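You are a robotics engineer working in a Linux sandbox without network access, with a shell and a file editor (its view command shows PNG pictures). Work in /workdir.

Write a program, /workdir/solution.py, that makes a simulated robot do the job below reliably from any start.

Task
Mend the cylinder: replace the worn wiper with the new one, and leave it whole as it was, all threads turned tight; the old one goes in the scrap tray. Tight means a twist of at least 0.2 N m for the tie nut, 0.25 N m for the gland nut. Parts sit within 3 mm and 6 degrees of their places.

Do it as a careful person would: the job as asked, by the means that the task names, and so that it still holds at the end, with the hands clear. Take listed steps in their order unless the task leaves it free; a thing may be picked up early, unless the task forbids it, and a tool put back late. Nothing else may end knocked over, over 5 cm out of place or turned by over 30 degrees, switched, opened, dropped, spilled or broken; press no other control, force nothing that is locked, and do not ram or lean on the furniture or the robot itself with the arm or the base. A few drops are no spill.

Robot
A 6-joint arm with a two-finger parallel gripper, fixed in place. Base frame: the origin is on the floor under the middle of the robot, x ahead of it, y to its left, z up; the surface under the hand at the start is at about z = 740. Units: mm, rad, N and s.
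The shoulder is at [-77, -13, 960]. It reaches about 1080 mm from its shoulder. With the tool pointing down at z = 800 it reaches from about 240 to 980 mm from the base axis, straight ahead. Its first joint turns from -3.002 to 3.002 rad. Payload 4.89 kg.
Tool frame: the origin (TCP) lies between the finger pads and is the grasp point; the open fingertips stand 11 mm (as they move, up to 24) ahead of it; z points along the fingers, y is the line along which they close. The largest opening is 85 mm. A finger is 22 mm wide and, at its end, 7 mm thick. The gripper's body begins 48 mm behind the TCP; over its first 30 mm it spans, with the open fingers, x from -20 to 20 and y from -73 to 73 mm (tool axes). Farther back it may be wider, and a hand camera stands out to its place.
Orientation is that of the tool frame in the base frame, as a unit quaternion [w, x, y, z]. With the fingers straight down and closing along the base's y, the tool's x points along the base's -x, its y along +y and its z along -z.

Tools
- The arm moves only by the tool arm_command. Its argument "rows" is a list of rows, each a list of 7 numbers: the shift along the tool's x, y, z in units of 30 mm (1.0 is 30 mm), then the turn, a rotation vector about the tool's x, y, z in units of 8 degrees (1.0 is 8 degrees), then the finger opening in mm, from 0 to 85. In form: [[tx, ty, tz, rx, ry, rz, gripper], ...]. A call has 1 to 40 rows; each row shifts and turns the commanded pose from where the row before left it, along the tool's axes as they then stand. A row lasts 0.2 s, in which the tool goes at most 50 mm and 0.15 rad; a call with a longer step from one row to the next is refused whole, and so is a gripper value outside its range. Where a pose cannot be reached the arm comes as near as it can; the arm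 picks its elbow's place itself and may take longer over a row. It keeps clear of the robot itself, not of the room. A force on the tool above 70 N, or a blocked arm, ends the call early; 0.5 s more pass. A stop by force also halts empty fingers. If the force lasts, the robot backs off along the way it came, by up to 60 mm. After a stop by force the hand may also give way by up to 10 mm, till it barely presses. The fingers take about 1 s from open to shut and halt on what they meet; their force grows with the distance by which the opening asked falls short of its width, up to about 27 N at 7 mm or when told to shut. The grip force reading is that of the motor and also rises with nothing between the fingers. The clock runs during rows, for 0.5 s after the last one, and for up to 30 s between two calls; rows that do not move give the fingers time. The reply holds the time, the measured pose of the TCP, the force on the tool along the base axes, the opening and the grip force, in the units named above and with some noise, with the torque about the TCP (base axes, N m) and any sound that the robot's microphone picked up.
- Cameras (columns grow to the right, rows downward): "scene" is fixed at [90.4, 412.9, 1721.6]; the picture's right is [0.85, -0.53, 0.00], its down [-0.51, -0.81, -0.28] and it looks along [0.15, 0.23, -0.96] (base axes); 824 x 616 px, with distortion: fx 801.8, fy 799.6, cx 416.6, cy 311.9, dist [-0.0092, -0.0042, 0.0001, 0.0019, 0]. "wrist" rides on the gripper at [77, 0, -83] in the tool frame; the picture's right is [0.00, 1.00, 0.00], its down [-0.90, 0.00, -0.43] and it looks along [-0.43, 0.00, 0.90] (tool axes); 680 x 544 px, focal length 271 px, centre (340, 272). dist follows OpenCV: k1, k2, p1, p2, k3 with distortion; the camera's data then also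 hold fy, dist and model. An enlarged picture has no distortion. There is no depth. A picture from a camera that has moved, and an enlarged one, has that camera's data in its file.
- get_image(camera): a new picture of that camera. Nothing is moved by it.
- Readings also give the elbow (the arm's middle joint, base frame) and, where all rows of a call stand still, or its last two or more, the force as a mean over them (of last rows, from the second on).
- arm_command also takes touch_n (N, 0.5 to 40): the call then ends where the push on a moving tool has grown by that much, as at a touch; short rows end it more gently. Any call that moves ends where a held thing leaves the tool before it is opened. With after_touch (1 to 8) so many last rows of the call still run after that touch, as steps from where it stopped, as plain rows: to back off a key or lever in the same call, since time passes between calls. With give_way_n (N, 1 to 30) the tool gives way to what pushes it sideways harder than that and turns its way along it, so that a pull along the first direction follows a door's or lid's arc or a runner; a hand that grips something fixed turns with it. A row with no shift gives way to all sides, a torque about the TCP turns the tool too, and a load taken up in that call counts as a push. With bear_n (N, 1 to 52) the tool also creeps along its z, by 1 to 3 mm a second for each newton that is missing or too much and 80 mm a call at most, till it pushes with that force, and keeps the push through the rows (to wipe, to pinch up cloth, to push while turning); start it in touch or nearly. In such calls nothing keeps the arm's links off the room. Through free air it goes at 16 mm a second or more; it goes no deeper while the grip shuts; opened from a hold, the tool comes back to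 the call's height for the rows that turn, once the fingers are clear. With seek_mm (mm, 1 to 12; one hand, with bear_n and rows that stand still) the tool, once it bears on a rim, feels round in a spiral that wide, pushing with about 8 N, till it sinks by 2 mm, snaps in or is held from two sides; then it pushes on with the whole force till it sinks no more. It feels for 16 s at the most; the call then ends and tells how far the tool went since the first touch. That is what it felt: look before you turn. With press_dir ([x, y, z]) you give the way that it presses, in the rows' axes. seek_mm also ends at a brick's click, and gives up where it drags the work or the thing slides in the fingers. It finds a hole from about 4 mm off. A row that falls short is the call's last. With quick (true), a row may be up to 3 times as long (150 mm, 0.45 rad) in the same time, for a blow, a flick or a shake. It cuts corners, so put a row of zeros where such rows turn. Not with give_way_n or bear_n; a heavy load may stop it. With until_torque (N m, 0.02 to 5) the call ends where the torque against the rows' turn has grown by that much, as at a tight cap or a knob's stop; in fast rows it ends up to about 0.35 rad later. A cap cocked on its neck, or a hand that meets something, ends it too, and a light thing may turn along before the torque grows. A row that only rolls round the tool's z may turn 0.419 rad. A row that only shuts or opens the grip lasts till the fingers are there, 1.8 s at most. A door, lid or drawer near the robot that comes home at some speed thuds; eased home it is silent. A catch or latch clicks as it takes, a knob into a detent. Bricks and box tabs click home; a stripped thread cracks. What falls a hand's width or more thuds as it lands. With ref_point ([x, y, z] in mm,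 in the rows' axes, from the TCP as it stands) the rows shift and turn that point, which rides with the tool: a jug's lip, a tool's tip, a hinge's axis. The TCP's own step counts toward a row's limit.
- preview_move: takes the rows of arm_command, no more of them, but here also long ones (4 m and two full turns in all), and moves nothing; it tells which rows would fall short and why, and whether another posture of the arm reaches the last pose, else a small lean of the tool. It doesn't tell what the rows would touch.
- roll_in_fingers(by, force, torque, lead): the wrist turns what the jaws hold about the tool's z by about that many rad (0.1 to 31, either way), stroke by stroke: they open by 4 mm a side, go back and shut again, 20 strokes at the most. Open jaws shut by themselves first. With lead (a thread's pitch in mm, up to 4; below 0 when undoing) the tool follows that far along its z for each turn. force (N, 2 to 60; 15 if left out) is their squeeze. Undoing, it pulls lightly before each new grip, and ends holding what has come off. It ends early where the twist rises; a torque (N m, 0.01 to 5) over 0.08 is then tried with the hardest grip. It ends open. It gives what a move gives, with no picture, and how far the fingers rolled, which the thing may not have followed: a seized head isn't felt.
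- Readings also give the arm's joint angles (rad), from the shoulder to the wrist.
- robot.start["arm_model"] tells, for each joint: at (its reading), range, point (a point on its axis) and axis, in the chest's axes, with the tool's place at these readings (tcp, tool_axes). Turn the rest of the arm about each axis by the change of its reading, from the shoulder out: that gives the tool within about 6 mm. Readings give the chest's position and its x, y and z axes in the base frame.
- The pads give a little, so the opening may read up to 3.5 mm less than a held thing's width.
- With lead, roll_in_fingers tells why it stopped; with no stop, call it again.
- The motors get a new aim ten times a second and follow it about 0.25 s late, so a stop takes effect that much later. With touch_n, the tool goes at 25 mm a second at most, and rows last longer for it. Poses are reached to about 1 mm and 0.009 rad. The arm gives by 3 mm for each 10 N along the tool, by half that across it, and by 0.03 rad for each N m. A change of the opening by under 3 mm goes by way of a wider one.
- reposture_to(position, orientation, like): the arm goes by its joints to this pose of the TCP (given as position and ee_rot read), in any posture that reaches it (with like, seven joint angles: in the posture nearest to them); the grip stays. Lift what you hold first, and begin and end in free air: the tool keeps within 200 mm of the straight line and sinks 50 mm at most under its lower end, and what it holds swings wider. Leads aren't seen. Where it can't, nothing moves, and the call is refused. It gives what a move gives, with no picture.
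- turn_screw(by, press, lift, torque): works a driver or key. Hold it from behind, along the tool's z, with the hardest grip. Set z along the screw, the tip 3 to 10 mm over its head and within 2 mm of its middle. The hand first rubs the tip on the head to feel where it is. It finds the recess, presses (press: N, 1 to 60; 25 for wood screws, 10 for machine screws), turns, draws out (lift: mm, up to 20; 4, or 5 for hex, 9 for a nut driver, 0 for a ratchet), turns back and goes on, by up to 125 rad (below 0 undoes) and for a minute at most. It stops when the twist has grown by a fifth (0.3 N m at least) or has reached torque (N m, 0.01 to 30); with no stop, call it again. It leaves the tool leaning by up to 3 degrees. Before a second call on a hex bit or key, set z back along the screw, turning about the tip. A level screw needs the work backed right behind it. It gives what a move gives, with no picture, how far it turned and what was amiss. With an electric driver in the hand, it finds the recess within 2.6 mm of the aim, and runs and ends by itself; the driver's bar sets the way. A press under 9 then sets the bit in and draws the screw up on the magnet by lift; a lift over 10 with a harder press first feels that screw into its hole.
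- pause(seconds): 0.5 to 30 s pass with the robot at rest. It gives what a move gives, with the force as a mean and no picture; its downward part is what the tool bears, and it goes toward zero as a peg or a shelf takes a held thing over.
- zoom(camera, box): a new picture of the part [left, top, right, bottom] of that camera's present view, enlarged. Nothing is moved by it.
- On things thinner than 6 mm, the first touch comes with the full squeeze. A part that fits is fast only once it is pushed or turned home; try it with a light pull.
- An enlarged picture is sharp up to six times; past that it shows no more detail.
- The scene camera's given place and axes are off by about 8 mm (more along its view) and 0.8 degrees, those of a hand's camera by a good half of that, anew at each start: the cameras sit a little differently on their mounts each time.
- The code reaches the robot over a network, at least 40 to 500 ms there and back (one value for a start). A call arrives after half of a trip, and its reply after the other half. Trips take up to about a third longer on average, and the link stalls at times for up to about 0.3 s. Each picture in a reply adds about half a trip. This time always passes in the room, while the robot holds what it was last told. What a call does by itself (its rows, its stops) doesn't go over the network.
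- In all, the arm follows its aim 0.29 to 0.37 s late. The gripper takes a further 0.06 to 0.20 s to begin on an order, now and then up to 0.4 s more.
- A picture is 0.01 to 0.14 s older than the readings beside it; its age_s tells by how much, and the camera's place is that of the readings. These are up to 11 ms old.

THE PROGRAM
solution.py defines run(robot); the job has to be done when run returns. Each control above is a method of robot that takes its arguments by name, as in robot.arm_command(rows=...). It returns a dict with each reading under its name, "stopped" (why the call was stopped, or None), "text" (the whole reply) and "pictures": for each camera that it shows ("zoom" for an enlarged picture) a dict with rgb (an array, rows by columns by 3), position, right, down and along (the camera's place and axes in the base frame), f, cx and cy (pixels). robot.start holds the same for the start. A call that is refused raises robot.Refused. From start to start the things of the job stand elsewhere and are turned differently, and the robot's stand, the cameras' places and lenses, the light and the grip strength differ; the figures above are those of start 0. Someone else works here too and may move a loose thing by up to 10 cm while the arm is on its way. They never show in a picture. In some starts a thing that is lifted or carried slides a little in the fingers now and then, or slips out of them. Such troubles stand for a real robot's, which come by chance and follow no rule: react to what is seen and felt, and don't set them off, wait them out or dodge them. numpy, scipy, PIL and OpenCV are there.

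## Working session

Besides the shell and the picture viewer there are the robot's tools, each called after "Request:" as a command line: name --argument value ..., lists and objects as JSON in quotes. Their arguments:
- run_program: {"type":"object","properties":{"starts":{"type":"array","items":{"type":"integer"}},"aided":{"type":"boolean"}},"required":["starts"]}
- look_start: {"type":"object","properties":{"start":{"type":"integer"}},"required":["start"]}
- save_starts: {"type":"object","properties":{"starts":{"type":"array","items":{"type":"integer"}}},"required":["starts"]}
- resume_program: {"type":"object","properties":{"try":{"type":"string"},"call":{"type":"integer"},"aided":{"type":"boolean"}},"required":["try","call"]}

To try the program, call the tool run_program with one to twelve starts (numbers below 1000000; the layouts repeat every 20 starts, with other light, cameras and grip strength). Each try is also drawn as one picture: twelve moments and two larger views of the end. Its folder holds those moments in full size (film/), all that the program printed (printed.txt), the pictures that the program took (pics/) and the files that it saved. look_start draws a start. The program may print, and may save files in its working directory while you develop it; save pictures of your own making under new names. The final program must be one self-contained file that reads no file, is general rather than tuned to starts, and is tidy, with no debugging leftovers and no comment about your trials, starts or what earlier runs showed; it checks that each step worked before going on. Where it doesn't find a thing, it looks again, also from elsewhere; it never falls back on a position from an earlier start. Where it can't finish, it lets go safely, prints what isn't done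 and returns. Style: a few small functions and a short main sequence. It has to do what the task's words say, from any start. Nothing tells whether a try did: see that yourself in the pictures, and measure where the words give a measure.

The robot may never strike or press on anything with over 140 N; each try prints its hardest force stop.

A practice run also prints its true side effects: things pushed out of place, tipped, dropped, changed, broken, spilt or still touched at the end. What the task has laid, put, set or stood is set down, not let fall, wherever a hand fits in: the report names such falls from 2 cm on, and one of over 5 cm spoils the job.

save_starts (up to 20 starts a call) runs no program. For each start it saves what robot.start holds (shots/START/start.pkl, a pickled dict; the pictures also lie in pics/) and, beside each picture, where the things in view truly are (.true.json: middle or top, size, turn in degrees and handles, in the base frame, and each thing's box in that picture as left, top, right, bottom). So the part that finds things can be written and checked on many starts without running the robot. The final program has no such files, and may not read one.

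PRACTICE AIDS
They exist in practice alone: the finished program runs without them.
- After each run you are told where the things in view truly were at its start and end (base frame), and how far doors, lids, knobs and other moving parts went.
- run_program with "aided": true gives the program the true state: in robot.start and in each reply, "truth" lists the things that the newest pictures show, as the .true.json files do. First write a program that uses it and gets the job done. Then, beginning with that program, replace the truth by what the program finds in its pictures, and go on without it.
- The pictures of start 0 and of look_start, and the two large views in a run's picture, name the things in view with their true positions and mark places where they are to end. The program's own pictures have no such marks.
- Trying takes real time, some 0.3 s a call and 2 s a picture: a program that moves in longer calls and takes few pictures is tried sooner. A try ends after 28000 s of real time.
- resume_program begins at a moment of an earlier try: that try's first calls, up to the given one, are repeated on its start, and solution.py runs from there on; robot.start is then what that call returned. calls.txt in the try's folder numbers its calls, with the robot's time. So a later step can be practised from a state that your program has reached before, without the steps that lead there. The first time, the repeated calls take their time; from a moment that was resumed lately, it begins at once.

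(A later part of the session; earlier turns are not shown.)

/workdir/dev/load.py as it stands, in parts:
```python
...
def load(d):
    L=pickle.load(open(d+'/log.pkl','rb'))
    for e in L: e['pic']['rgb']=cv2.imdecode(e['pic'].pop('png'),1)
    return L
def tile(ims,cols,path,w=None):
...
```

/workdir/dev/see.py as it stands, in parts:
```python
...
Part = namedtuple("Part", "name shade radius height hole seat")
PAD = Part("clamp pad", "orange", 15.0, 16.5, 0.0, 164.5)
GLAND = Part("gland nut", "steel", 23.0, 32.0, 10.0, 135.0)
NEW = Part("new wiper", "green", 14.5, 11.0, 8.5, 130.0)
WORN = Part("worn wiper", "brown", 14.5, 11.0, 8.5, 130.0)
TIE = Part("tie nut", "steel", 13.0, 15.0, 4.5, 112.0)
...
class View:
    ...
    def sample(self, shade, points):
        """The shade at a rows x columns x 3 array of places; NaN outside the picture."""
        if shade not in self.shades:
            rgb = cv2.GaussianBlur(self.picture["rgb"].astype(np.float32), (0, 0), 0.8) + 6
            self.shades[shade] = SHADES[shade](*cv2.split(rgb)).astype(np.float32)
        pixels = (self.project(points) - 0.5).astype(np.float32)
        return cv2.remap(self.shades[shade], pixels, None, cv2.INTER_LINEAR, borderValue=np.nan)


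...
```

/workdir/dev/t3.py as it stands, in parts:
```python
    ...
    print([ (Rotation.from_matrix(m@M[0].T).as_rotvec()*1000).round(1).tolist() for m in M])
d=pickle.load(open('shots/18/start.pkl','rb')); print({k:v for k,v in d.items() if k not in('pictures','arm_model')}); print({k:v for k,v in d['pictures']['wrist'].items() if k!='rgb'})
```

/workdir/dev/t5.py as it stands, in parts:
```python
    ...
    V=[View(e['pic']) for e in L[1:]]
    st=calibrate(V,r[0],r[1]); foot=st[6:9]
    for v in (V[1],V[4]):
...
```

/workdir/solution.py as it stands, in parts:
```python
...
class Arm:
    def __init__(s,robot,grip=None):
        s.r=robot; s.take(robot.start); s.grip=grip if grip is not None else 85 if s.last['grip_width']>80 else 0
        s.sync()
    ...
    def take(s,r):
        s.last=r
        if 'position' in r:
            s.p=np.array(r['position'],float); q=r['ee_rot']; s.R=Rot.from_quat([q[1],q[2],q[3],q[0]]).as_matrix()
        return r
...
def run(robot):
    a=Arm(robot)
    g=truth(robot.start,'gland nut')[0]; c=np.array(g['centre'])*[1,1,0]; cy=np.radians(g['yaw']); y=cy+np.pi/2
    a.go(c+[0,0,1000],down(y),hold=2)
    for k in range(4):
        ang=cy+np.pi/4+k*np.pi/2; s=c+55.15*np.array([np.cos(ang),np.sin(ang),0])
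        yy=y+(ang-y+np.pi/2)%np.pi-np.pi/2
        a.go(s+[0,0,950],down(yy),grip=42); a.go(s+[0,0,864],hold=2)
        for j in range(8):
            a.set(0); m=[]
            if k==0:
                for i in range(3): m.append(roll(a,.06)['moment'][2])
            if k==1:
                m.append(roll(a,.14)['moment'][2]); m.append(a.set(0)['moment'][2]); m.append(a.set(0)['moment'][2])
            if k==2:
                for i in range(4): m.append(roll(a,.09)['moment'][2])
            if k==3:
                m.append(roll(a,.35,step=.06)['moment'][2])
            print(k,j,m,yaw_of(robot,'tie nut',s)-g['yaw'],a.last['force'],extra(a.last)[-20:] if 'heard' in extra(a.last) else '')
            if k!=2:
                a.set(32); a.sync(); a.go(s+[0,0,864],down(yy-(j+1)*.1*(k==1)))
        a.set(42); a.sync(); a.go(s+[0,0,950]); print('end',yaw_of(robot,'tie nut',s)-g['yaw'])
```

```bash
cd /workdir; cat > dev/core.py <<'E'
"""Replaces the worn wiper of the clamp cylinder and leaves every thread tight.

Places are in mm, in the cylinder's frame once that is found: the origin is its foot on the table,
y points away from the robot and z up. A "turn" is the hand's roll, clockwise seen from above.
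"""
from collections import namedtuple

import cv2
import numpy as np
from numpy.linalg import inv, norm
from scipy.optimize import least_squares
from scipy.spatial.transform import Rotation

X, Y, UP = np.eye(3)
FLAT = X + Y
TABLE = 740.0       # in the base frame
ROD_TOP = 157.0
TRAVEL = 215.0      # with the tool at this height, a held part clears the cylinder
PITCH = 1.5         # of the gland nut's thread
STROKE = 2.35       # the wrist turns this far to either side of its middle

# seat: height of the top face when fitted; grip: height of the tool over that face when holding it
Part = namedtuple("Part", "name shade radius height hole seat grip")
PAD = Part("clamp pad", "orange", 15.0, 15.2, 0.0, 163.2, 11.0)
GLAND = Part("gland nut", "steel", 22.5, 32.0, 10.0, 135.0, 5.0)
WORN = Part("worn wiper", "brown", 14.5, 11.0, 8.5, 130.0, 15.0)
NEW = Part("new wiper", "green", 14.5, 11.0, 8.5, 130.0, 15.0)
TIE = Part("tie nut", "steel", 13.0, 15.0, 4.5, 112.0, 12.0)
TIE_SPOTS = np.array([[39.0, -39, 0], [39, 39, 0], [-39, 39, 0], [-39, -39, 0]])

# The cylinder as upright posts (x, y, radius, height); the hand as balls (x, y, z, radius).
CYLINDER = [(0, 0, 55, 97), (0, 0, 23, 165), (76, 0, 14, 115), (-76, 0, 14, 45),
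            *[(x, y, 17, 112) for x, y, _ in TIE_SPOTS],
            *[(x, y, 22, 20) for x in (-80, -40, 0, 40, 80) for y in (-40, 40)]]
HAND = np.array([(x, side * y, z, radius) for side in (-1, 1) for x, y, z, radius in (
    (0, 24, 16, 10), (0, 30, -5, 14), (0, 42, -30, 18), (0, 45, -62, 23), (0, 0, -110, 45),
    (77, 22, -90, 24))], float)

# How much a pixel looks like each material; a step of 1 is a clear edge.
SHADES = {
    "steel": lambda r, g, b: 4 * np.log(b),
    "green": lambda r, g, b: np.clip(8 * (g - r) / (g + r), 0, 2),
    "orange": lambda r, g, b: np.clip(np.minimum(8 * (r - g) / (r + g) - 1, 16 * (g - b) / r), 0, 2),
    "red": lambda r, g, b: np.clip(8 * (r - g) / (r + g) - 1.5, 0, 2),
    "brown": lambda r, g, b: np.clip(np.minimum(16 * (r - g) / (r + g) - 1, 16 * (g - b) / r), 0, 2),
    "table": lambda r, g, b: np.log(np.dstack([r / g, b / g, g ** 0.25])),
}


class Trouble(Exception):
    """A step did not work."""


def pose(shift=(0, 0, 0), turn=(0, 0, 0)):
    matrix = np.eye(4)
    matrix[:3, :3], matrix[:3, 3] = Rotation.from_rotvec(turn).as_matrix(), shift
    return matrix


def hand_pose(place, turn, lean=0.0):
    """Fingers down; at turn 0 the camera is on the robot's side. "lean" is about the tool's y."""
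    return pose(place, (np.pi / 2 - turn) * UP) @ pose(turn=(np.pi + lean) * Y)


def carry(matrix, points):
    return points @ matrix[:3, :3].T + matrix[:3, 3]


def grid(middle, span, step, u=X, v=Y):
    ticks = np.arange(-span, span + step / 2, step)
    return middle + ticks[None, :, None] * u + ticks[:, None, None] * v


# Seeing

def camera_pose(picture):
    columns = [picture[key] for key in ("right", "down", "along", "position")]
    matrix = np.vstack([np.column_stack(columns), [0, 0, 0, 1]])
    return pose(matrix[:3, 3], Rotation.from_matrix(matrix[:3, :3]).as_rotvec())


class View:
    """A picture and the pose of its camera."""

    def __init__(self, picture, camera):
        self.picture, self.camera, self.shades = picture, camera, {}

    def project(self, points):
        lens = self.picture
        local = carry(inv(self.camera), points)
        pixels = local[..., :2] / np.maximum(local[..., 2:], 1)
        return pixels * (lens["f"], lens.get("fy", lens["f"])) + (lens["cx"], lens["cy"])

    def sample(self, shade, points):
        """The shade at a rows x columns x 3 array of places; NaN outside the picture."""
        if shade not in self.shades:
            rgb = cv2.GaussianBlur(self.picture["rgb"].astype(np.float32), (0, 0), 0.8) + 6
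            self.shades[shade] = SHADES[shade](*cv2.split(rgb)).astype(np.float32)
        pixels = (self.project(points) - 0.5).astype(np.float32)
        return cv2.remap(self.shades[shade], pixels, None, cv2.INTER_LINEAR, borderValue=(np.nan,) * 4)


def match(view, part, tops, gap, axis=UP):
    """How well (up to 1) the part's edges show if the middle of its top face is at each of "tops"."""
    u = np.cross(axis, view.camera[:3, 0])
    angles = np.linspace(0, 2 * np.pi, 48, endpoint=False)[:, None]
    out = (np.cos(angles) * u + np.sin(angles) * np.cross(axis, u)) / norm(u)
    tops = tops.reshape(-1, 1, 3)
    rim = tops + part.radius * out
    if part.shade == "steel":
        rim, out = np.hstack([rim, tops + part.hole * out[::2]]), np.vstack([out, -out[::2]])
    else:
        near_side = ((view.camera[:3, 3] - rim) * out).sum(-1, keepdims=True) > 0
        rim = rim - near_side * part.height * axis
    steps = view.sample(part.shade, rim - gap * out) - view.sample(part.shade, rim + gap * out)
    return np.nan_to_num(np.tanh(steps)).mean(1)


def locate(view, part, guess, span, u=X, v=Y, axis=UP):
    """Searches the plane through "guess" along u and v; gives the part's top and how well it fits."""
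    score = 0
    for step in (3.0, 1.2, 0.45, 0.15):
        if span >= 2 * step:
            tops = grid(guess, span, step, u, v).reshape(-1, 3)
            scores = match(view, part, tops, max(step, 0.4), axis)
            guess, span = tops[scores.argmax()], 2 * step
            score = max(score, scores.max()) if step < 2 else 0
    return guess, score


def patches(view, shade, middle, span, least):
    """Middles and side lengths of a shade's patches on the level plane through "middle"."""
    places = grid(middle, span, 2.0)
    mask = (view.sample(shade, places) > 1).astype(np.uint8)
    disc = cv2.getStructuringElement(cv2.MORPH_ELLIPSE, (least // 4 * 2 + 1,) * 2)
    mask = cv2.morphologyEx(cv2.morphologyEx(mask, cv2.MORPH_CLOSE, np.ones((3, 3))), cv2.MORPH_OPEN, disc)
    outlines = cv2.findContours(mask, cv2.RETR_EXTERNAL, cv2.CHAIN_APPROX_SIMPLE)[0]
    boxes = [cv2.minAreaRect(c) for c in sorted(outlines, key=cv2.contourArea, reverse=True)]
    return [(places[0, 0] + 2 * np.array([*at, 0]), 2 * np.sort(sides)) for at, sides, _ in boxes]


def spot_cylinder(view, span):
    """The foot and the turn (to a quarter) of an orange pad amid four nuts, or None."""
    best, found = 0.5, None
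    for top, _ in patches(view, "orange", PAD.seat * UP, span, 14)[:12]:
        top, score = locate(view, PAD, top, 15)
        feet = grid(top * FLAT, 6, 1.5).reshape(-1, 3)
        for yaw in np.arange(-np.pi / 4, np.pi / 4, 0.04) if score > 0.4 else ():
            tops = carry(pose(TIE.seat * UP, yaw * UP), TIE_SPOTS)
            scores = np.mean([match(view, TIE, feet + top, 2.0) for top in tops], 0)
            if scores.max() > best:
                best, found = scores.max(), pose(feet[scores.argmax()], yaw * UP)
    return found


# Moving

class Arm:
    """The robot's arm, fingers and hand camera, in the frame that "frame" puts in the base frame."""

    def __init__(self, robot):
        self.robot, self.reply, self.frame = robot, robot.start, np.eye(4)
        self.lens = robot.start["pictures"]["wrist"]
        self.mount = inv(self.tool) @ camera_pose(self.lens)
        self.opening, self.held = 85.0, None

    @property
    def tool(self):
        turn = Rotation.from_quat(np.roll(self.reply["ee_rot"], -1)).as_rotvec()
        return inv(self.frame) @ pose(self.reply["position"], turn)

    @property
    def place(self):
        return self.tool[:3, 3]

    @property
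    def force(self):
        return self.frame[:3, :3].T @ self.reply["force"]

    @property
    def middle(self):
        """The turn at which the wrist is in the middle of its range."""
        axes = self.tool @ pose(turn=-self.reply["joint angles"][-1] * UP)
        return np.arctan2(axes[1, 1], -axes[0, 1])

    @property
    def turn(self):
        return self.middle + self.reply["joint angles"][-1]

    def send(self, steps, **limit):
        """Makes the steps (shift and turn, in tool axes); tells whether the given limit ended them."""
        rows = np.column_stack([steps / np.repeat([30, np.radians(8)], 3), [self.opening] * len(steps)])
        for first in range(0, len(rows), 40):
            self.reply = self.robot.arm_command(rows=rows[first:first + 40].tolist(), **limit)
            if self.held and not self.holds(self.held):
                part, self.held = self.held, None
                raise Trouble(f"the {part.name} left the fingers")
            if self.reply["stopped"]:
                if not limit:
                    raise Trouble(self.reply["stopped"])
                return True
        return False

    def go(self, place, turn=None, lean=0.0, pace=25.0, **limit):
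        """A straight move of at most "pace" mm a row; without a limit it starts and ends softly."""
        start = np.r_[self.place, self.turn, np.arcsin(self.tool[2, 0])]
        way = np.r_[place, start[3] if turn is None else turn, lean] - start
        shares = np.linspace(0, 1, int(max(norm(way[:3]) / pace, norm(way[3:]) / 0.09)) + 2)[1:]
        if not limit:
            shares = np.r_[np.sin(shares * np.pi / 2) ** 2, 1]
        poses = [self.tool] + [hand_pose(q[:3], *q[3:]) for q in start + shares[:, None] * way]
        steps = [inv(a) @ b for a, b in zip(poses, poses[1:])]
        return self.send(np.array([[*s[:3, 3], *Rotation.from_matrix(s[:3, :3]).as_rotvec()]
                                   for s in steps]), **limit)

    def settle(self, place, turn, lean=0.0):
        """Goes to a pose and nudges the tool until it is as near as the arm allows."""
        for tolerance in (0.4, 0.5, 0.6, 0.7, 0.8, 1.2):
            self.go(place, turn, lean)
            miss = self.place - place
            if norm(miss[:2]) < tolerance and abs(miss[2]) < 2 * tolerance:
                return

    def rise(self):
        self.go(self.place * FLAT + max(self.place[2], TRAVEL) * UP, pace=15)

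    def roll(self, angle, lead=0.0, pace=0.4, **limit):
        """Turns about the tool's axis and follows a thread with that lead."""
        count = int(abs(angle) / pace) + 1
        step = np.array([0, 0, lead / (2 * np.pi), 0, 0, 1]) * angle / count
        return self.send(np.tile(step, (count, 1)), **limit)

    def fingers(self, opening):
        self.opening, self.held = opening, None
        self.send(np.zeros((1, 6)))

    def holds(self, part):
        return abs(self.reply["grip_width"] - 2 * part.radius) < 4

    def clasp(self, part):
        self.fingers(0)
        if not self.holds(part):
            raise Trouble(f"the fingers did not shut on the {part.name}")

    def look(self, at=None, half=50.0):
        """The hand camera's view, enlarged to "half" mm round a place if one is given."""
        self.reply = self.robot.pause(seconds=0.5)
        view = View(self.lens, self.tool @ self.mount)
        if at is None:
            return View(self.robot.get_image(camera="wrist")["pictures"]["wrist"], view.camera)
        size = np.array(self.lens["rgb"].shape[1::-1])
        reach = size * min(0.5, self.lens["f"] * half / norm(at - view.camera[:3, 3]) / size[1])
        middle = np.clip(view.project(at), reach, size - reach)
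        box = np.r_[middle - reach, middle + reach].round().astype(int).tolist()
        return View(self.robot.zoom(camera="wrist", box=box)["pictures"]["zoom"], view.camera)


# Finding things

def find_cylinder(arm):
    """Puts the arm's frame roughly at the cylinder: a hint from the scene camera, else a sweep."""
    picture = arm.robot.start["pictures"]["scene"]
    hint = spot_cylinder(View(picture, pose(-TABLE * UP) @ camera_pose(picture)), 1100)
    bearing = np.arctan2(*arm.place[1::-1])
    sweep = [pose(turn=(bearing + a) * UP) @ pose(650 * X) for a in (0, -0.6, -1.2, 0.6, 1.2)]
    for x, y in [spot[:2, 3] for spot in ([] if hint is None else [hint]) + sweep]:
        arm.frame = pose((x, y, TABLE), (np.arctan2(y, x) - np.pi / 2) * UP)
        arm.go(arm.place * FLAT + max(arm.place[2], 330) * UP)
        arm.go(330 * UP, 0)
        found = spot_cylinder(arm.look(), 300)
        if found is not None:
            arm.frame = arm.frame @ found
            return
    raise Trouble("the cylinder is not to be seen")


def calibrate(arm):
    """Fits the camera's mount and the cylinder's frame to views of the four tie nuts."""
    views, tools, tops = [], [], TIE_SPOTS + TIE.seat * UP
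    for place, turn, lean in (((0, 0, 260), -1.4, 0), ((0, 0, 200), -1.4, 0), ((-45, -30, 215), 0, -0.35),
                              ((45, 0, 215), 0, 0.3), ((0, 0, 200), 1.5, 0), ((0, 0, 260), 1.5, 0)):
        arm.go(place, turn, lean)
        views.append(arm.look(TIE.seat * UP, 75))
        tools.append(arm.tool)

    def misfit(fix):
        for view, tool in zip(views, tools):
            view.camera = inv(pose(fix[:3], fix[3] * UP)) @ tool @ arm.mount @ pose(fix[4:7], fix[7:])
        misses = [(view.project(top) - pixel) * 200 / view.picture["f"] for view, top, pixel in seen]
        return np.r_[np.ravel(misses), fix * [0, 0, 0.3, 0, 0.01, 0.01, 0.01, 10, 10, 10]]

    fix = np.zeros(10)
    for span in (21, 6, 2.4):
        hits = [(view, top, *locate(view, TIE, top, span)) for view in views for top in tops]
        seen = [(view, top, view.project(at)) for view, top, at, score in hits if score > 0.4]
        fix = least_squares(misfit, fix, loss="soft_l1", f_scale=0.3, x_scale="jac").x
        error = np.abs(misfit(fix)).mean()
        note("calibrate", len(seen), error, fix)
    if len(seen) < 16 or error > 0.6:
        raise Trouble("the tie nuts are not seen well enough to measure the cylinder")
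    arm.frame, arm.mount = arm.frame @ pose(fix[:3], fix[3] * UP), arm.mount @ pose(fix[4:7], fix[7:])


def outlooks(arm):
    """Views of the table from several places in turn."""
    arm.rise()
    for place in ((0, -20, 320), (-140, 0, 320), (140, 0, 320), (0, -160, 320)):
        arm.go(place, 0)
        yield arm.look()


def spot_tray(view):
    for middle, sides in patches(view, "red", 28 * UP, 450, 34):
        note("tray", middle, sides)
        if norm(sides - (85, 110)) < 18:
            return middle * FLAT
    return None


def spot_part(view, part):
    """The top of a part that stands on the table in front of the poster, or None."""
    hits = [locate(view, part, np.array([x, -80.0, part.height]), 255) for x in (-150, 150)]
    top, score = max(hits, key=lambda hit: hit[1])
    note("spot", part.name, top, score)
    return top if score > 0.55 else None


def free_spot(view):
    """A place near the cylinder, on the robot's side, with bare table all round it."""
    places = grid(-150 * Y, 300, 3.0)
    colours = view.sample("table", places)
    usual = np.nanmedian(colours[places[..., 1] < -70], 0)
    bare = (norm(colours - usual, axis=-1) < 0.2).astype(np.uint8)
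    room = 3 * cv2.distanceTransform(cv2.medianBlur(bare, 3), cv2.DIST_L2, 5) * (places[..., 1] < -130)
    best = (np.minimum(room, 60) - 0.05 * norm(places, axis=-1)).argmax()
    note("free", places.reshape(-1, 3)[best], room.flat[best])
    if room.flat[best] < 35:
        raise Trouble("there is no free place on the table")
    return places.reshape(-1, 3)[best]


def roomy_turn(arm, place, posts=()):
    """The turn that keeps the hand at "place" farthest from the cylinder, poster and other posts."""
    posts = np.array([*CYLINDER, *posts], float)
    poster = max(110, place[1] + 25)

    def room(turn):
        balls = carry(hand_pose(place, turn), HAND[:, :3])
        aside = norm(balls[:, None, :2] - posts[:, :2], axis=-1) - posts[:, 2]
        gaps = np.maximum(aside, balls[:, 2:] - posts[:, 3]).min(1)
        gaps = np.minimum(gaps, 0.9 * (poster + balls[:, 2] / 2 - balls[:, 1])) - HAND[:, 3]
        return -np.exp(-gaps / 6).sum() - 0.02 * abs(turn)

    return max(arm.middle + np.linspace(-STROKE, STROKE, 48), key=room)


def in_hand(arm, part):
    """The held part's top in tool axes."""
    tool = arm.tool[:3, :3]
    guess = arm.place - part.grip * UP
    view = arm.look(guess - part.height / 2 * UP, part.radius + 17)
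    top, score = locate(view, part, guess, 12, tool[:, 0], tool[:, 2], -tool[:, 2])
    note("in hand", part.name, carry(inv(arm.tool), top), score)
    return carry(inv(arm.tool), top if score > 0.35 else guess)


def seated(arm, part):
    """Whether the part is seen at its place on the rod."""
    arm.rise()
    arm.go(TRAVEL * UP, 0)
    top, score = locate(arm.look(part.seat * UP, 40), part, part.seat * UP, 12, Y, UP)
    note("seated", part.name, top - part.seat * UP, score)
    return score > 0.45 and norm(top - part.seat * UP) < 2


# Handling parts

def reach_for(arm, part, top, turn):
    """Lowers the open fingers round a part and shuts them."""
    arm.fingers(2 * part.radius + 14)
    arm.settle(top + (part.grip + 30) * UP, turn)
    if arm.go(top + part.grip * UP, turn, pace=4, touch_n=6):
        raise Trouble(f"the fingers met something on the way to the {part.name}")
    arm.settle(top + part.grip * UP, turn)
    arm.clasp(part)


def pull_off(arm, part):
    arm.go(TRAVEL * UP, 0)
    reach_for(arm, part, part.seat * UP, 0)
    arm.held = part
    arm.go((ROD_TOP + part.height + part.grip + 15) * UP, 0, pace=4)
    arm.rise()


def pick_up(arm, part):
    """Finds a part on the table, looks again from close by, and lifts it."""
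    for view in outlooks(arm):
        top, tray = spot_part(view, part), spot_tray(view)
        if top is None:
            continue
        turn = roomy_turn(arm, top + part.grip * UP, [] if tray is None else [(*tray[:2], 62, 28)])
        arm.fingers(2 * part.radius + 14)
        arm.go(top * FLAT + TRAVEL * UP, turn)
        arm.go(top + (part.grip + 50) * UP, turn)
        top, score = locate(arm.look(top, 45), part, top, 15)
        note("close", top, score, turn)
        if score > 0.55:
            reach_for(arm, part, top, turn)
            arm.held = part
            return arm.rise()
        arm.rise()
    raise Trouble(f"the {part.name} is not to be seen on the table")


def set_down(arm, part, spot):
    """Lowers the held part until it touches what lies under "spot", and lets go."""
    turn = roomy_turn(arm, spot + (part.height + part.grip) * UP)
    arm.go(spot * FLAT + TRAVEL * UP, turn)
    rest = spot + (part.height + in_hand(arm, part)[2]) * UP
    arm.go(rest + 12 * UP, turn)
    if not arm.go(rest - 10 * UP, turn, pace=2, touch_n=3):
        raise Trouble(f"nothing bears the {part.name}")
    arm.fingers(2 * part.radius + 10)
    arm.rise()


def park(arm):
    arm.go((0, -90, TRAVEL + 15), 0)
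    set_down(arm, arm.held, free_spot(arm.look()))


def scrap(arm):
    for view in outlooks(arm):
        tray = spot_tray(view)
        if tray is not None:
            return set_down(arm, WORN, tray + 4 * UP)
    raise Trouble("the scrap tray is not to be seen")


def put_on(arm, part, slack=1.5):
    """Lowers the held part over the rod until its top is within "slack" of its seat."""
    arm.go(TRAVEL * UP, 0)
    goal = part.seat * UP - hand_pose((0, 0, 0), 0)[:3, :3] @ in_hand(arm, part)
    arm.settle(goal + (ROD_TOP + part.height + 4 - part.seat) * UP, 0)
    for _ in range(5):
        arm.go(goal - 5 * UP, 0, pace=1.5, touch_n=10)
        note("put on", arm.place - goal, arm.force)
        if arm.place[2] < goal[2] + slack:
            arm.fingers(2 * part.radius + 12)
            return
        goal += 0.2 * arm.force * FLAT
    raise Trouble(f"the {part.name} does not go onto the rod")


# Threads

def regrip(arm, part, spot, turn):
    arm.fingers(2 * part.radius + 9)
    arm.roll(turn - arm.turn)
    arm.settle(spot + (part.seat + part.grip) * UP, turn)
    arm.clasp(part)


def unscrew(arm):
    """Turns the gland nut back, stroke by stroke, until it follows a light pull."""
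    arm.go(TRAVEL * UP, 0)
    reach_for(arm, GLAND, GLAND.seat * UP, 0)
    for _ in range(12):
        regrip(arm, GLAND, 0, arm.middle + STROKE)
        arm.roll(-2 * STROKE, PITCH)
        arm.go(arm.place + 3 * UP)
        note("pull", arm.force)
        if arm.force[2] > -4.5:
            arm.held = GLAND
            arm.go((ROD_TOP + GLAND.height + 15) * UP, pace=4)
            return arm.rise()
        arm.go(arm.place - 3 * UP)
    raise Trouble("the gland nut does not come off")


def tighten(arm, part, spot, turn, twist):
    """Short strokes until the nut bears "twist" N m at rest; the grip shifts if the fingers slide."""
    for shift in (0,) * 5 + (0.2,) * 3 + (-0.2,) * 3 + (0.4,) * 3:
        regrip(arm, part, spot, turn + shift)
        for _ in range(3):
            arm.roll(0.06)
            note("twist", part.name, shift, arm.reply["moment"][2])
            if arm.reply["moment"][2] > twist:
                arm.fingers(2 * part.radius + 12)
                return True
    return False


def screw_on(arm):
    """Runs the gland nut down its thread and tightens it."""
    for _ in range(14):
        regrip(arm, GLAND, 0, arm.middle - STROKE)
        arm.go(arm.place - UP)
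        if arm.roll(2 * STROKE, PITCH, pace=0.2, until_torque=0.25) and tighten(arm, GLAND, 0, arm.turn, 0.4):
            return
    raise Trouble("the gland nut does not get tight")


def tighten_tie_nuts(arm):
    for spot in TIE_SPOTS:
        turn = np.pi / 4 * np.sign(spot[0] * spot[1])
        arm.go(spot + TRAVEL * UP, turn)
        reach_for(arm, TIE, spot + TIE.seat * UP, turn)
        if not tighten(arm, TIE, spot, turn, 0.3):
            raise Trouble("a tie nut does not get tight")
        arm.rise()


def note(*words):
    pass


def run(robot):
    arm = Arm(robot)
    find_cylinder(arm)
    calibrate(arm)
    seated(arm, PAD)
    pull_off(arm, PAD)
    park(arm)
    seated(arm, GLAND)
    unscrew(arm)
    park(arm)
    seated(arm, WORN)
    pull_off(arm, WORN)
    scrap(arm)
    tighten_tie_nuts(arm)
    pick_up(arm, NEW)
    put_on(arm, NEW)
    seated(arm, NEW)
    pick_up(arm, GLAND)
    put_on(arm, GLAND, 8)
    screw_on(arm)
    seated(arm, GLAND)
    pick_up(arm, PAD)
    put_on(arm, PAD)
    seated(arm, PAD)
    arm.go((0, -60, 300), 0)
E
cat > dev/hook.py <<'E'


# ---- development only
import pickle as _pk, traceback as _tb, sys as _sys
np.set_printoptions(precision=2, suppress=True, linewidth=200)
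_log = []; _pics = []; _arm = []; _n = [0]
def note(*w):
    _log.append('  # ' + ' '.join('%.2f' % x if isinstance(x, float) else str(x) for x in w))
_init = Arm.__init__
def _i(self, robot):
    _init(self, robot); _arm.append(self)
Arm.__init__ = _i
class _Proxy:
    def __init__(s, r): s._r = r; s.start = r.start; s.Refused = r.Refused
    def __getattr__(s, name):
        def f(**kw):
            r = getattr(s._r, name)(**kw); _n[0] += 1
            who = [x.name for x in _tb.extract_stack()[:-1] if x.name not in ('send', 'run', '<module>', '<lambda>')][-3:]
            a = _arm[-1]
            if 'position' in r:
                old, a.reply = a.reply, r
                heard = [l for l in r['text'].split('\n') if 'heard' in l]
                _log.append('%d %.0f %s p%s t%.2f z%s F%s M%s w%.1f/%.0f %s %s' % (_n[0], r['clock'], '>'.join(who), a.place.round(1), a.turn, (a.tool[:2, 2] * 1000).round().astype(int), a.force.round(1), r['moment'], r['grip_width'], r['grip_force'], (r['stopped'] or '')[:90], heard or ''))
                a.reply = old
            for k, p in r.get('pictures', {}).items():
                q = {x: y for x, y in p.items() if x != 'rgb'}
                _pics.append(dict(n=_n[0], who=who, kind=k, lens=q, tool=a.tool, mount=a.mount, frame=a.frame, truth=r.get('truth')))
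                for t in r.get('truth') or []:
                    if t['name'] in ('wiper', 'worn wiper', 'gland nut', 'clamp pad', 'scrap tray', 'tie nut'):
                        c = carry(inv(a.frame), np.array(t['centre'], float)); key = (t['name'], tuple(np.round(c[:2] / 30)) if t['name'] == 'tie nut' else 0)
                        val = (t['centre'], t['yaw'], t['tilt'])
                        if _seen.get(key) != val:
                            _seen[key] = val; d = carry(inv(a.tool), c)
                            _log.append('  T %s %s yaw %s tilt %s z %s %s' % (t['name'], c.round(1), t['yaw'], t['tilt'], np.array(t['foot_top_z']) - 740, ('tool %s' % d.round(1)) if norm(d) < 45 else ''))
            return r
        return f
_seen = {}
_run = run
def run(robot):
    try:
        _run(_Proxy(robot))
    except Exception:
        print(_tb.format_exc()[-600:])
    finally:
        print('clock', _arm[-1].reply['clock'], 'calls', _n[0])
        open('log.txt', 'w').write('\n'.join(_log) + '\n'); _pk.dump(_pics, open('pics.pkl', 'wb'))
E
cat dev/core.py dev/hook.py > solution.py
cat > dev/t6.py <<'E'
import sys,time,json,pickle; sys.path.insert(0,'dev')
from core import *
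np.set_printoptions(precision=2,suppress=True)
for s in range(20):
    d=pickle.load(open(f'shots/{s}/start.pkl','rb'))
    t=json.load(open(f'shots/{s}/pics/000_scene.true.json'))['things']; g=[x for x in t if x['name']=='gland nut'][0]
    p=d['pictures']['scene']
    t0=time.time(); r=spot_cylinder(View(p,pose(-TABLE*UP)@camera_pose(p)),1100)
    class R: start=d
    a=Arm(R); x,y=g['centre'][:2]; a.frame=pose((x, y, TABLE), (np.arctan2(y, x) - np.pi / 2) * UP)
    print(s,None if r is None else r[:2,3]-g['centre'][:2],round(time.time()-t0,1),round(a.turn,2),round(a.middle,2),np.abs(hand_pose(a.place,a.turn)-a.tool).max().round(3))
E
python3 dev/t6.py
```

```text
0 [ -6.35 -16.35] 1.3 1.17 -0.49 0.003
1 [-1.37  1.42] 0.7 0.56 0.97 0.0
2 [ -3.7  -14.25] 0.6 0.44 -0.31 0.0
3 [ 5.45 -3.5 ] 0.8 0.38 -0.45 0.0
4 [-18.35 -13.3 ] 0.9 0.5 -0.47 0.0
5 [-2.6   1.35] 0.8 0.59 0.95 0.0
6 [-1.7  -9.35] 0.7 -0.16 0.37 0.0
7 [ -5.5 -11.4] 0.7 0.54 0.39 0.0
8 [13.    1.25] 0.8 0.41 0.71 0.0
9 [-3.05 -8.6 ] 0.8 -0.24 -0.29 0.0
10 [-9.45 -7.3 ] 0.9 0.33 -0.29 0.0
11 [-13.65  10.45] 1.3 0.56 -0.22 0.0
12 [ 8.05 10.45] 1.0 1.24 0.5 0.0
13 [37.3  -8.15] 0.7 0.61 -0.3 0.0
14 [10.9   4.15] 0.7 0.51 0.92 0.0
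15 None 0.4 0.46 -0.24 0.0
16 [-21.8    2.85] 0.8 -0.31 0.47 0.002
17 [-5.5   0.35] 0.8 1.22 -0.06 0.0
18 [11.15 -0.05] 0.7 0.41 -0.5 0.0
19 [-28.8  -5.1] 0.7 0.41 0.18 0.0
```

Request:
run_program --starts '[0,4,15,16]' --aided true

```text
start 0: the program ran to its end; ended at 259 s after 145 calls; force stops 0; side effects: cy worn is still touched; picture: runs/013_start0/film.png
truly, at the start (base frame, mm): cylinder barrel middle [280.0, 670.0, 793.0], turned 0.0 degrees; piston rod middle [280.0, 670.0, 835.0], turned 0.0 degrees; cylinder head middle [297.0, 670.0, 834.0], turned 0.0 degrees; wiper middle [113.0, 683.0, 745.0], turned 27.0 degrees; tie nut middle [241.0, 631.0, 844.0], turned 0.0 degrees; tie nut middle [241.0, 709.0, 844.0], turned 0.0 degrees; tie nut middle [319.0, 631.0, 844.0], turned 0.0 degrees; tie nut middle [319.0, 709.0, 844.0], turned 0.0 degrees; port cap middle [204.0, 670.0, 776.0], turned 0.0 degrees; port cap middle [356.0, 670.0, 847.0], turned 0.0 degrees; gland nut middle [280.0, 670.0, 859.0], turned 0.0 degrees; clamp pad middle [280.0, 670.0, 896.0], turned 0.0 degrees; scrap top [318.0, 519.0, 744.0], turned 47.0 degrees
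truly, at the end (base frame, mm): cylinder barrel middle [280.0, 670.0, 793.0], turned 0.0 degrees; piston rod middle [280.0, 670.0, 835.0], turned 0.0 degrees; cylinder head middle [297.0, 670.0, 834.0], turned 0.0 degrees; gland bush middle [280.0, 670.0, 847.0], turned 0.0 degrees; wiper middle [113.0, 683.0, 745.0], turned 27.0 degrees; tie nut middle [241.0, 631.0, 844.0], turned 0.0 degrees; tie nut middle [241.0, 709.0, 844.0], turned 0.0 degrees; tie nut middle [319.0, 631.0, 844.0], turned 0.0 degrees; tie nut middle [319.0, 709.0, 844.0], turned 0.0 degrees; port cap middle [204.0, 670.0, 776.0], turned 0.0 degrees; port cap middle [356.0, 670.0, 847.0], turned 0.0 degrees; gland nut middle [114.0, 538.0, 756.0], turned 70.0 degrees; clamp pad middle [194.0, 537.0, 748.0], turned -1.0 degrees; worn wiper middle [317.0, 519.0, 756.0], turned 1.0 degrees; scrap top [318.0, 519.0, 744.0], turned 47.0 degrees; scrap tray middle [318.0, 519.0, 754.0], turned 47.0 degrees
Traceback (most recent call last):
  File "solution.py", line 584, in run
    _run(_Proxy(robot))
    ~~~~^^^^^^^^^^^^^^^
  File "solution.py", line 531, in run
    scrap(arm)
    ~~~~~^^^^^
  File "solution.py", line 437, in scrap
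    return set_down(arm, WORN, tray + 4 * UP)
  File "solution.py", line 423, in set_down
    raise Trouble(f"nothing bears the {part.name}")
<run_path>.Trouble: nothing bears the worn wiper

clock 259.3 calls 145

start 4: the program ran to its end; ended at 867 s after 519 calls; force stops 0; side effects: none; picture: runs/013_start4/film.png
truly, at the start (base frame, mm): cylinder barrel middle [707.0, 382.0, 793.0], turned -45.0 degrees; cylinder head middle [719.0, 370.0, 834.0], turned -45.0 degrees; wiper middle [774.0, 495.0, 745.0], turned 159.0 degrees; tie nut middle [652.0, 382.0, 844.0], turned -45.0 degrees; tie nut middle [707.0, 437.0, 844.0], turned -45.0 degrees; tie nut middle [707.0, 327.0, 844.0], turned -45.0 degrees; tie nut middle [762.0, 382.0, 844.0], turned -45.0 degrees; port cap middle [653.0, 436.0, 776.0], turned -45.0 degrees; port cap middle [761.0, 328.0, 847.0], turned -45.0 degrees; gland nut middle [707.0, 382.0, 859.0], turned -45.0 degrees; clamp pad middle [707.0, 382.0, 896.0], turned -45.0 degrees; scrap top [587.0, 308.0, 744.0], turned -56.0 degrees
truly, at the end (base frame, mm): cylinder head middle [719.0, 370.0, 834.0], turned -45.0 degrees; tie nut middle [652.0, 382.0, 844.0], turned -59.0 degrees; tie nut middle [707.0, 437.0, 844.0], turned -58.0 degrees; tie nut middle [707.0, 327.0, 844.0], turned -67.0 degrees; tie nut middle [762.0, 382.0, 844.0], turned -64.0 degrees; port cap middle [653.0, 436.0, 776.0], turned -45.0 degrees; port cap middle [761.0, 328.0, 847.0], turned -45.0 degrees; gland nut middle [707.0, 382.0, 859.0], turned -64.0 degrees; clamp pad middle [707.0, 381.0, 896.0], turned -105.0 degrees; worn wiper middle [586.0, 309.0, 749.0], turned -45.0 degrees; scrap top [587.0, 308.0, 744.0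], turned -56.0 degrees; scrap tray middle [587.0, 308.0, 754.0], turned -56.0 degrees; leaflet middle [875.0, 588.0, 873.0], turned -45.0 degrees
clock 867.2 calls 519

start 15: the program ran to its end; ended at 39 s after 21 calls; force stops 0; side effects: none; picture: runs/013_start15/film.png
truly, at the start (base frame, mm): cylinder barrel middle [778.0, 382.0, 793.0], turned -45.0 degrees; piston rod middle [778.0, 382.0, 835.0], turned -45.0 degrees; cylinder head middle [790.0, 370.0, 834.0], turned -45.0 degrees; wiper middle [629.0, 433.0, 745.0], turned 17.0 degrees; tie nut middle [723.0, 382.0, 844.0], turned -45.0 degrees; tie nut middle [778.0, 437.0, 844.0], turned -45.0 degrees; tie nut middle [778.0, 327.0, 844.0], turned -45.0 degrees; tie nut middle [833.0, 382.0, 844.0], turned -45.0 degrees; port cap middle [724.0, 436.0, 776.0], turned -45.0 degrees; port cap middle [832.0, 328.0, 847.0], turned -45.0 degrees; gland nut middle [778.0, 382.0, 859.0], turned -45.0 degrees; clamp pad middle [778.0, 382.0, 896.0], turned -45.0 degrees; scrap top [940.0, 262.0, 744.0], turned -45.0 degrees
truly, at the end (base frame, mm): cylinder barrel middle [778.0, 382.0, 793.0], turned -45.0 degrees; piston rod middle [778.0, 382.0, 835.0], turned -45.0 degrees; cylinder head middle [790.0, 370.0, 834.0], turned -45.0 degrees; wiper middle [629.0, 433.0, 745.0], turned 17.0 degrees; tie nut middle [723.0, 382.0, 844.0], turned -45.0 degrees; tie nut middle [778.0, 437.0, 844.0], turned -45.0 degrees; tie nut middle [778.0, 327.0, 844.0], turned -45.0 degrees; tie nut middle [833.0, 382.0, 844.0], turned -45.0 degrees; port cap middle [724.0, 436.0, 776.0], turned -45.0 degrees; port cap middle [832.0, 328.0, 847.0], turned -45.0 degrees; gland nut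 middle [778.0, 382.0, 859.0], turned -45.0 degrees; clamp pad middle [778.0, 382.0, 896.0], turned -45.0 degrees; scrap top [940.0, 262.0, 744.0], turned -45.0 degrees
Traceback (most recent call last):
  File "solution.py", line 584, in run
    _run(_Proxy(robot))
    ~~~~^^^^^^^^^^^^^^^
  File "solution.py", line 521, in run
    find_cylinder(arm)
    ~~~~~~~~~~~~~^^^^^
  File "solution.py", line 274, in find_cylinder
    raise Trouble("the cylinder is not to be seen")
<run_path>.Trouble: the cylinder is not to be seen

clock 39.0 calls 21

start 16: the program ran to its end; ended at 118 s after 75 calls; force stops 0; side effects: cy rod is still touched; picture: runs/013_start16/film.png
truly, at the start (base frame, mm): cylinder barrel middle [720.0, -230.0, 793.0], turned -90.0 degrees; piston rod middle [720.0, -230.0, 835.0], turned -90.0 degrees; cylinder head middle [720.0, -247.0, 834.0], turned -90.0 degrees; wiper middle [798.0, -332.0, 745.0], turned -58.0 degrees; tie nut middle [681.0, -191.0, 844.0], turned -90.0 degrees; tie nut middle [759.0, -191.0, 844.0], turned -90.0 degrees; tie nut middle [681.0, -269.0, 844.0], turned -90.0 degrees; tie nut middle [759.0, -269.0, 844.0], turned -90.0 degrees; port cap middle [720.0, -154.0, 776.0], turned -90.0 degrees; port cap middle [720.0, -306.0, 847.0], turned -90.0 degrees; gland nut middle [720.0, -230.0, 859.0], turned -90.0 degrees; clamp pad middle [720.0, -230.0, 896.0], turned -90.0 degrees; scrap top [650.0, -489.0, 744.0], turned 95.0 degrees
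truly, at the end (base frame, mm): piston rod middle [720.0, -230.0, 834.0], turned -90.0 degrees; cylinder head middle [720.0, -247.0, 834.0], turned -90.0 degrees; wiper middle [798.0, -332.0, 745.0], turned -58.0 degrees; tie nut middle [681.0, -191.0, 844.0], turned -90.0 degrees; tie nut middle [759.0, -191.0, 844.0], turned -90.0 degrees; tie nut middle [681.0, -269.0, 844.0], turned -90.0 degrees; tie nut middle [759.0, -269.0, 844.0], turned -90.0 degrees; port cap middle [720.0, -154.0, 776.0], turned -90.0 degrees; port cap middle [720.0, -306.0, 847.0], turned -90.0 degrees; gland nut middle [720.0, -230.0, 861.0], turned 89.0 degrees; clamp pad middle [589.0, -230.0, 748.0], turned -87.0 degrees; worn wiper middle [720.0, -230.0, 864.0], turned -90.0 degrees; leaflet middle [942.0, -150.0, 873.0], turned -89.0 degrees; scrap tray middle [650.0, -489.0, 754.0], turned 95.0 degrees
 in unscrew
    arm.go((ROD_TOP + GLAND.height + 15) * UP, pace=4)
    ~~~~~~^^^^^^^^^^^^^^^^^^^^^^^^^^^^^^^^^^^^^^^^^^^^
  File "solution.py", line 213, in go
    return self.send(np.array([[*s[:3, 3], *Rotation.from_matrix(s[:3, :3]).as_rotvec()]
           ~~~~~~~~~^^^^^^^^^^^^^^^^^^^^^^^^^^^^^^^^^^^^^^^^^^^^^^^^^^^^^^^^^^^^^^^^^^^^
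                               for s in steps]), **limit)
                               ^^^^^^^^^^^^^^^^^^^^^^^^^^
  File "solution.py", line 197, in send
    raise Trouble(f"the {part.name} left the fingers")
<run_path>.Trouble: the gland nut left the fingers

clock 118.4 calls 75
```

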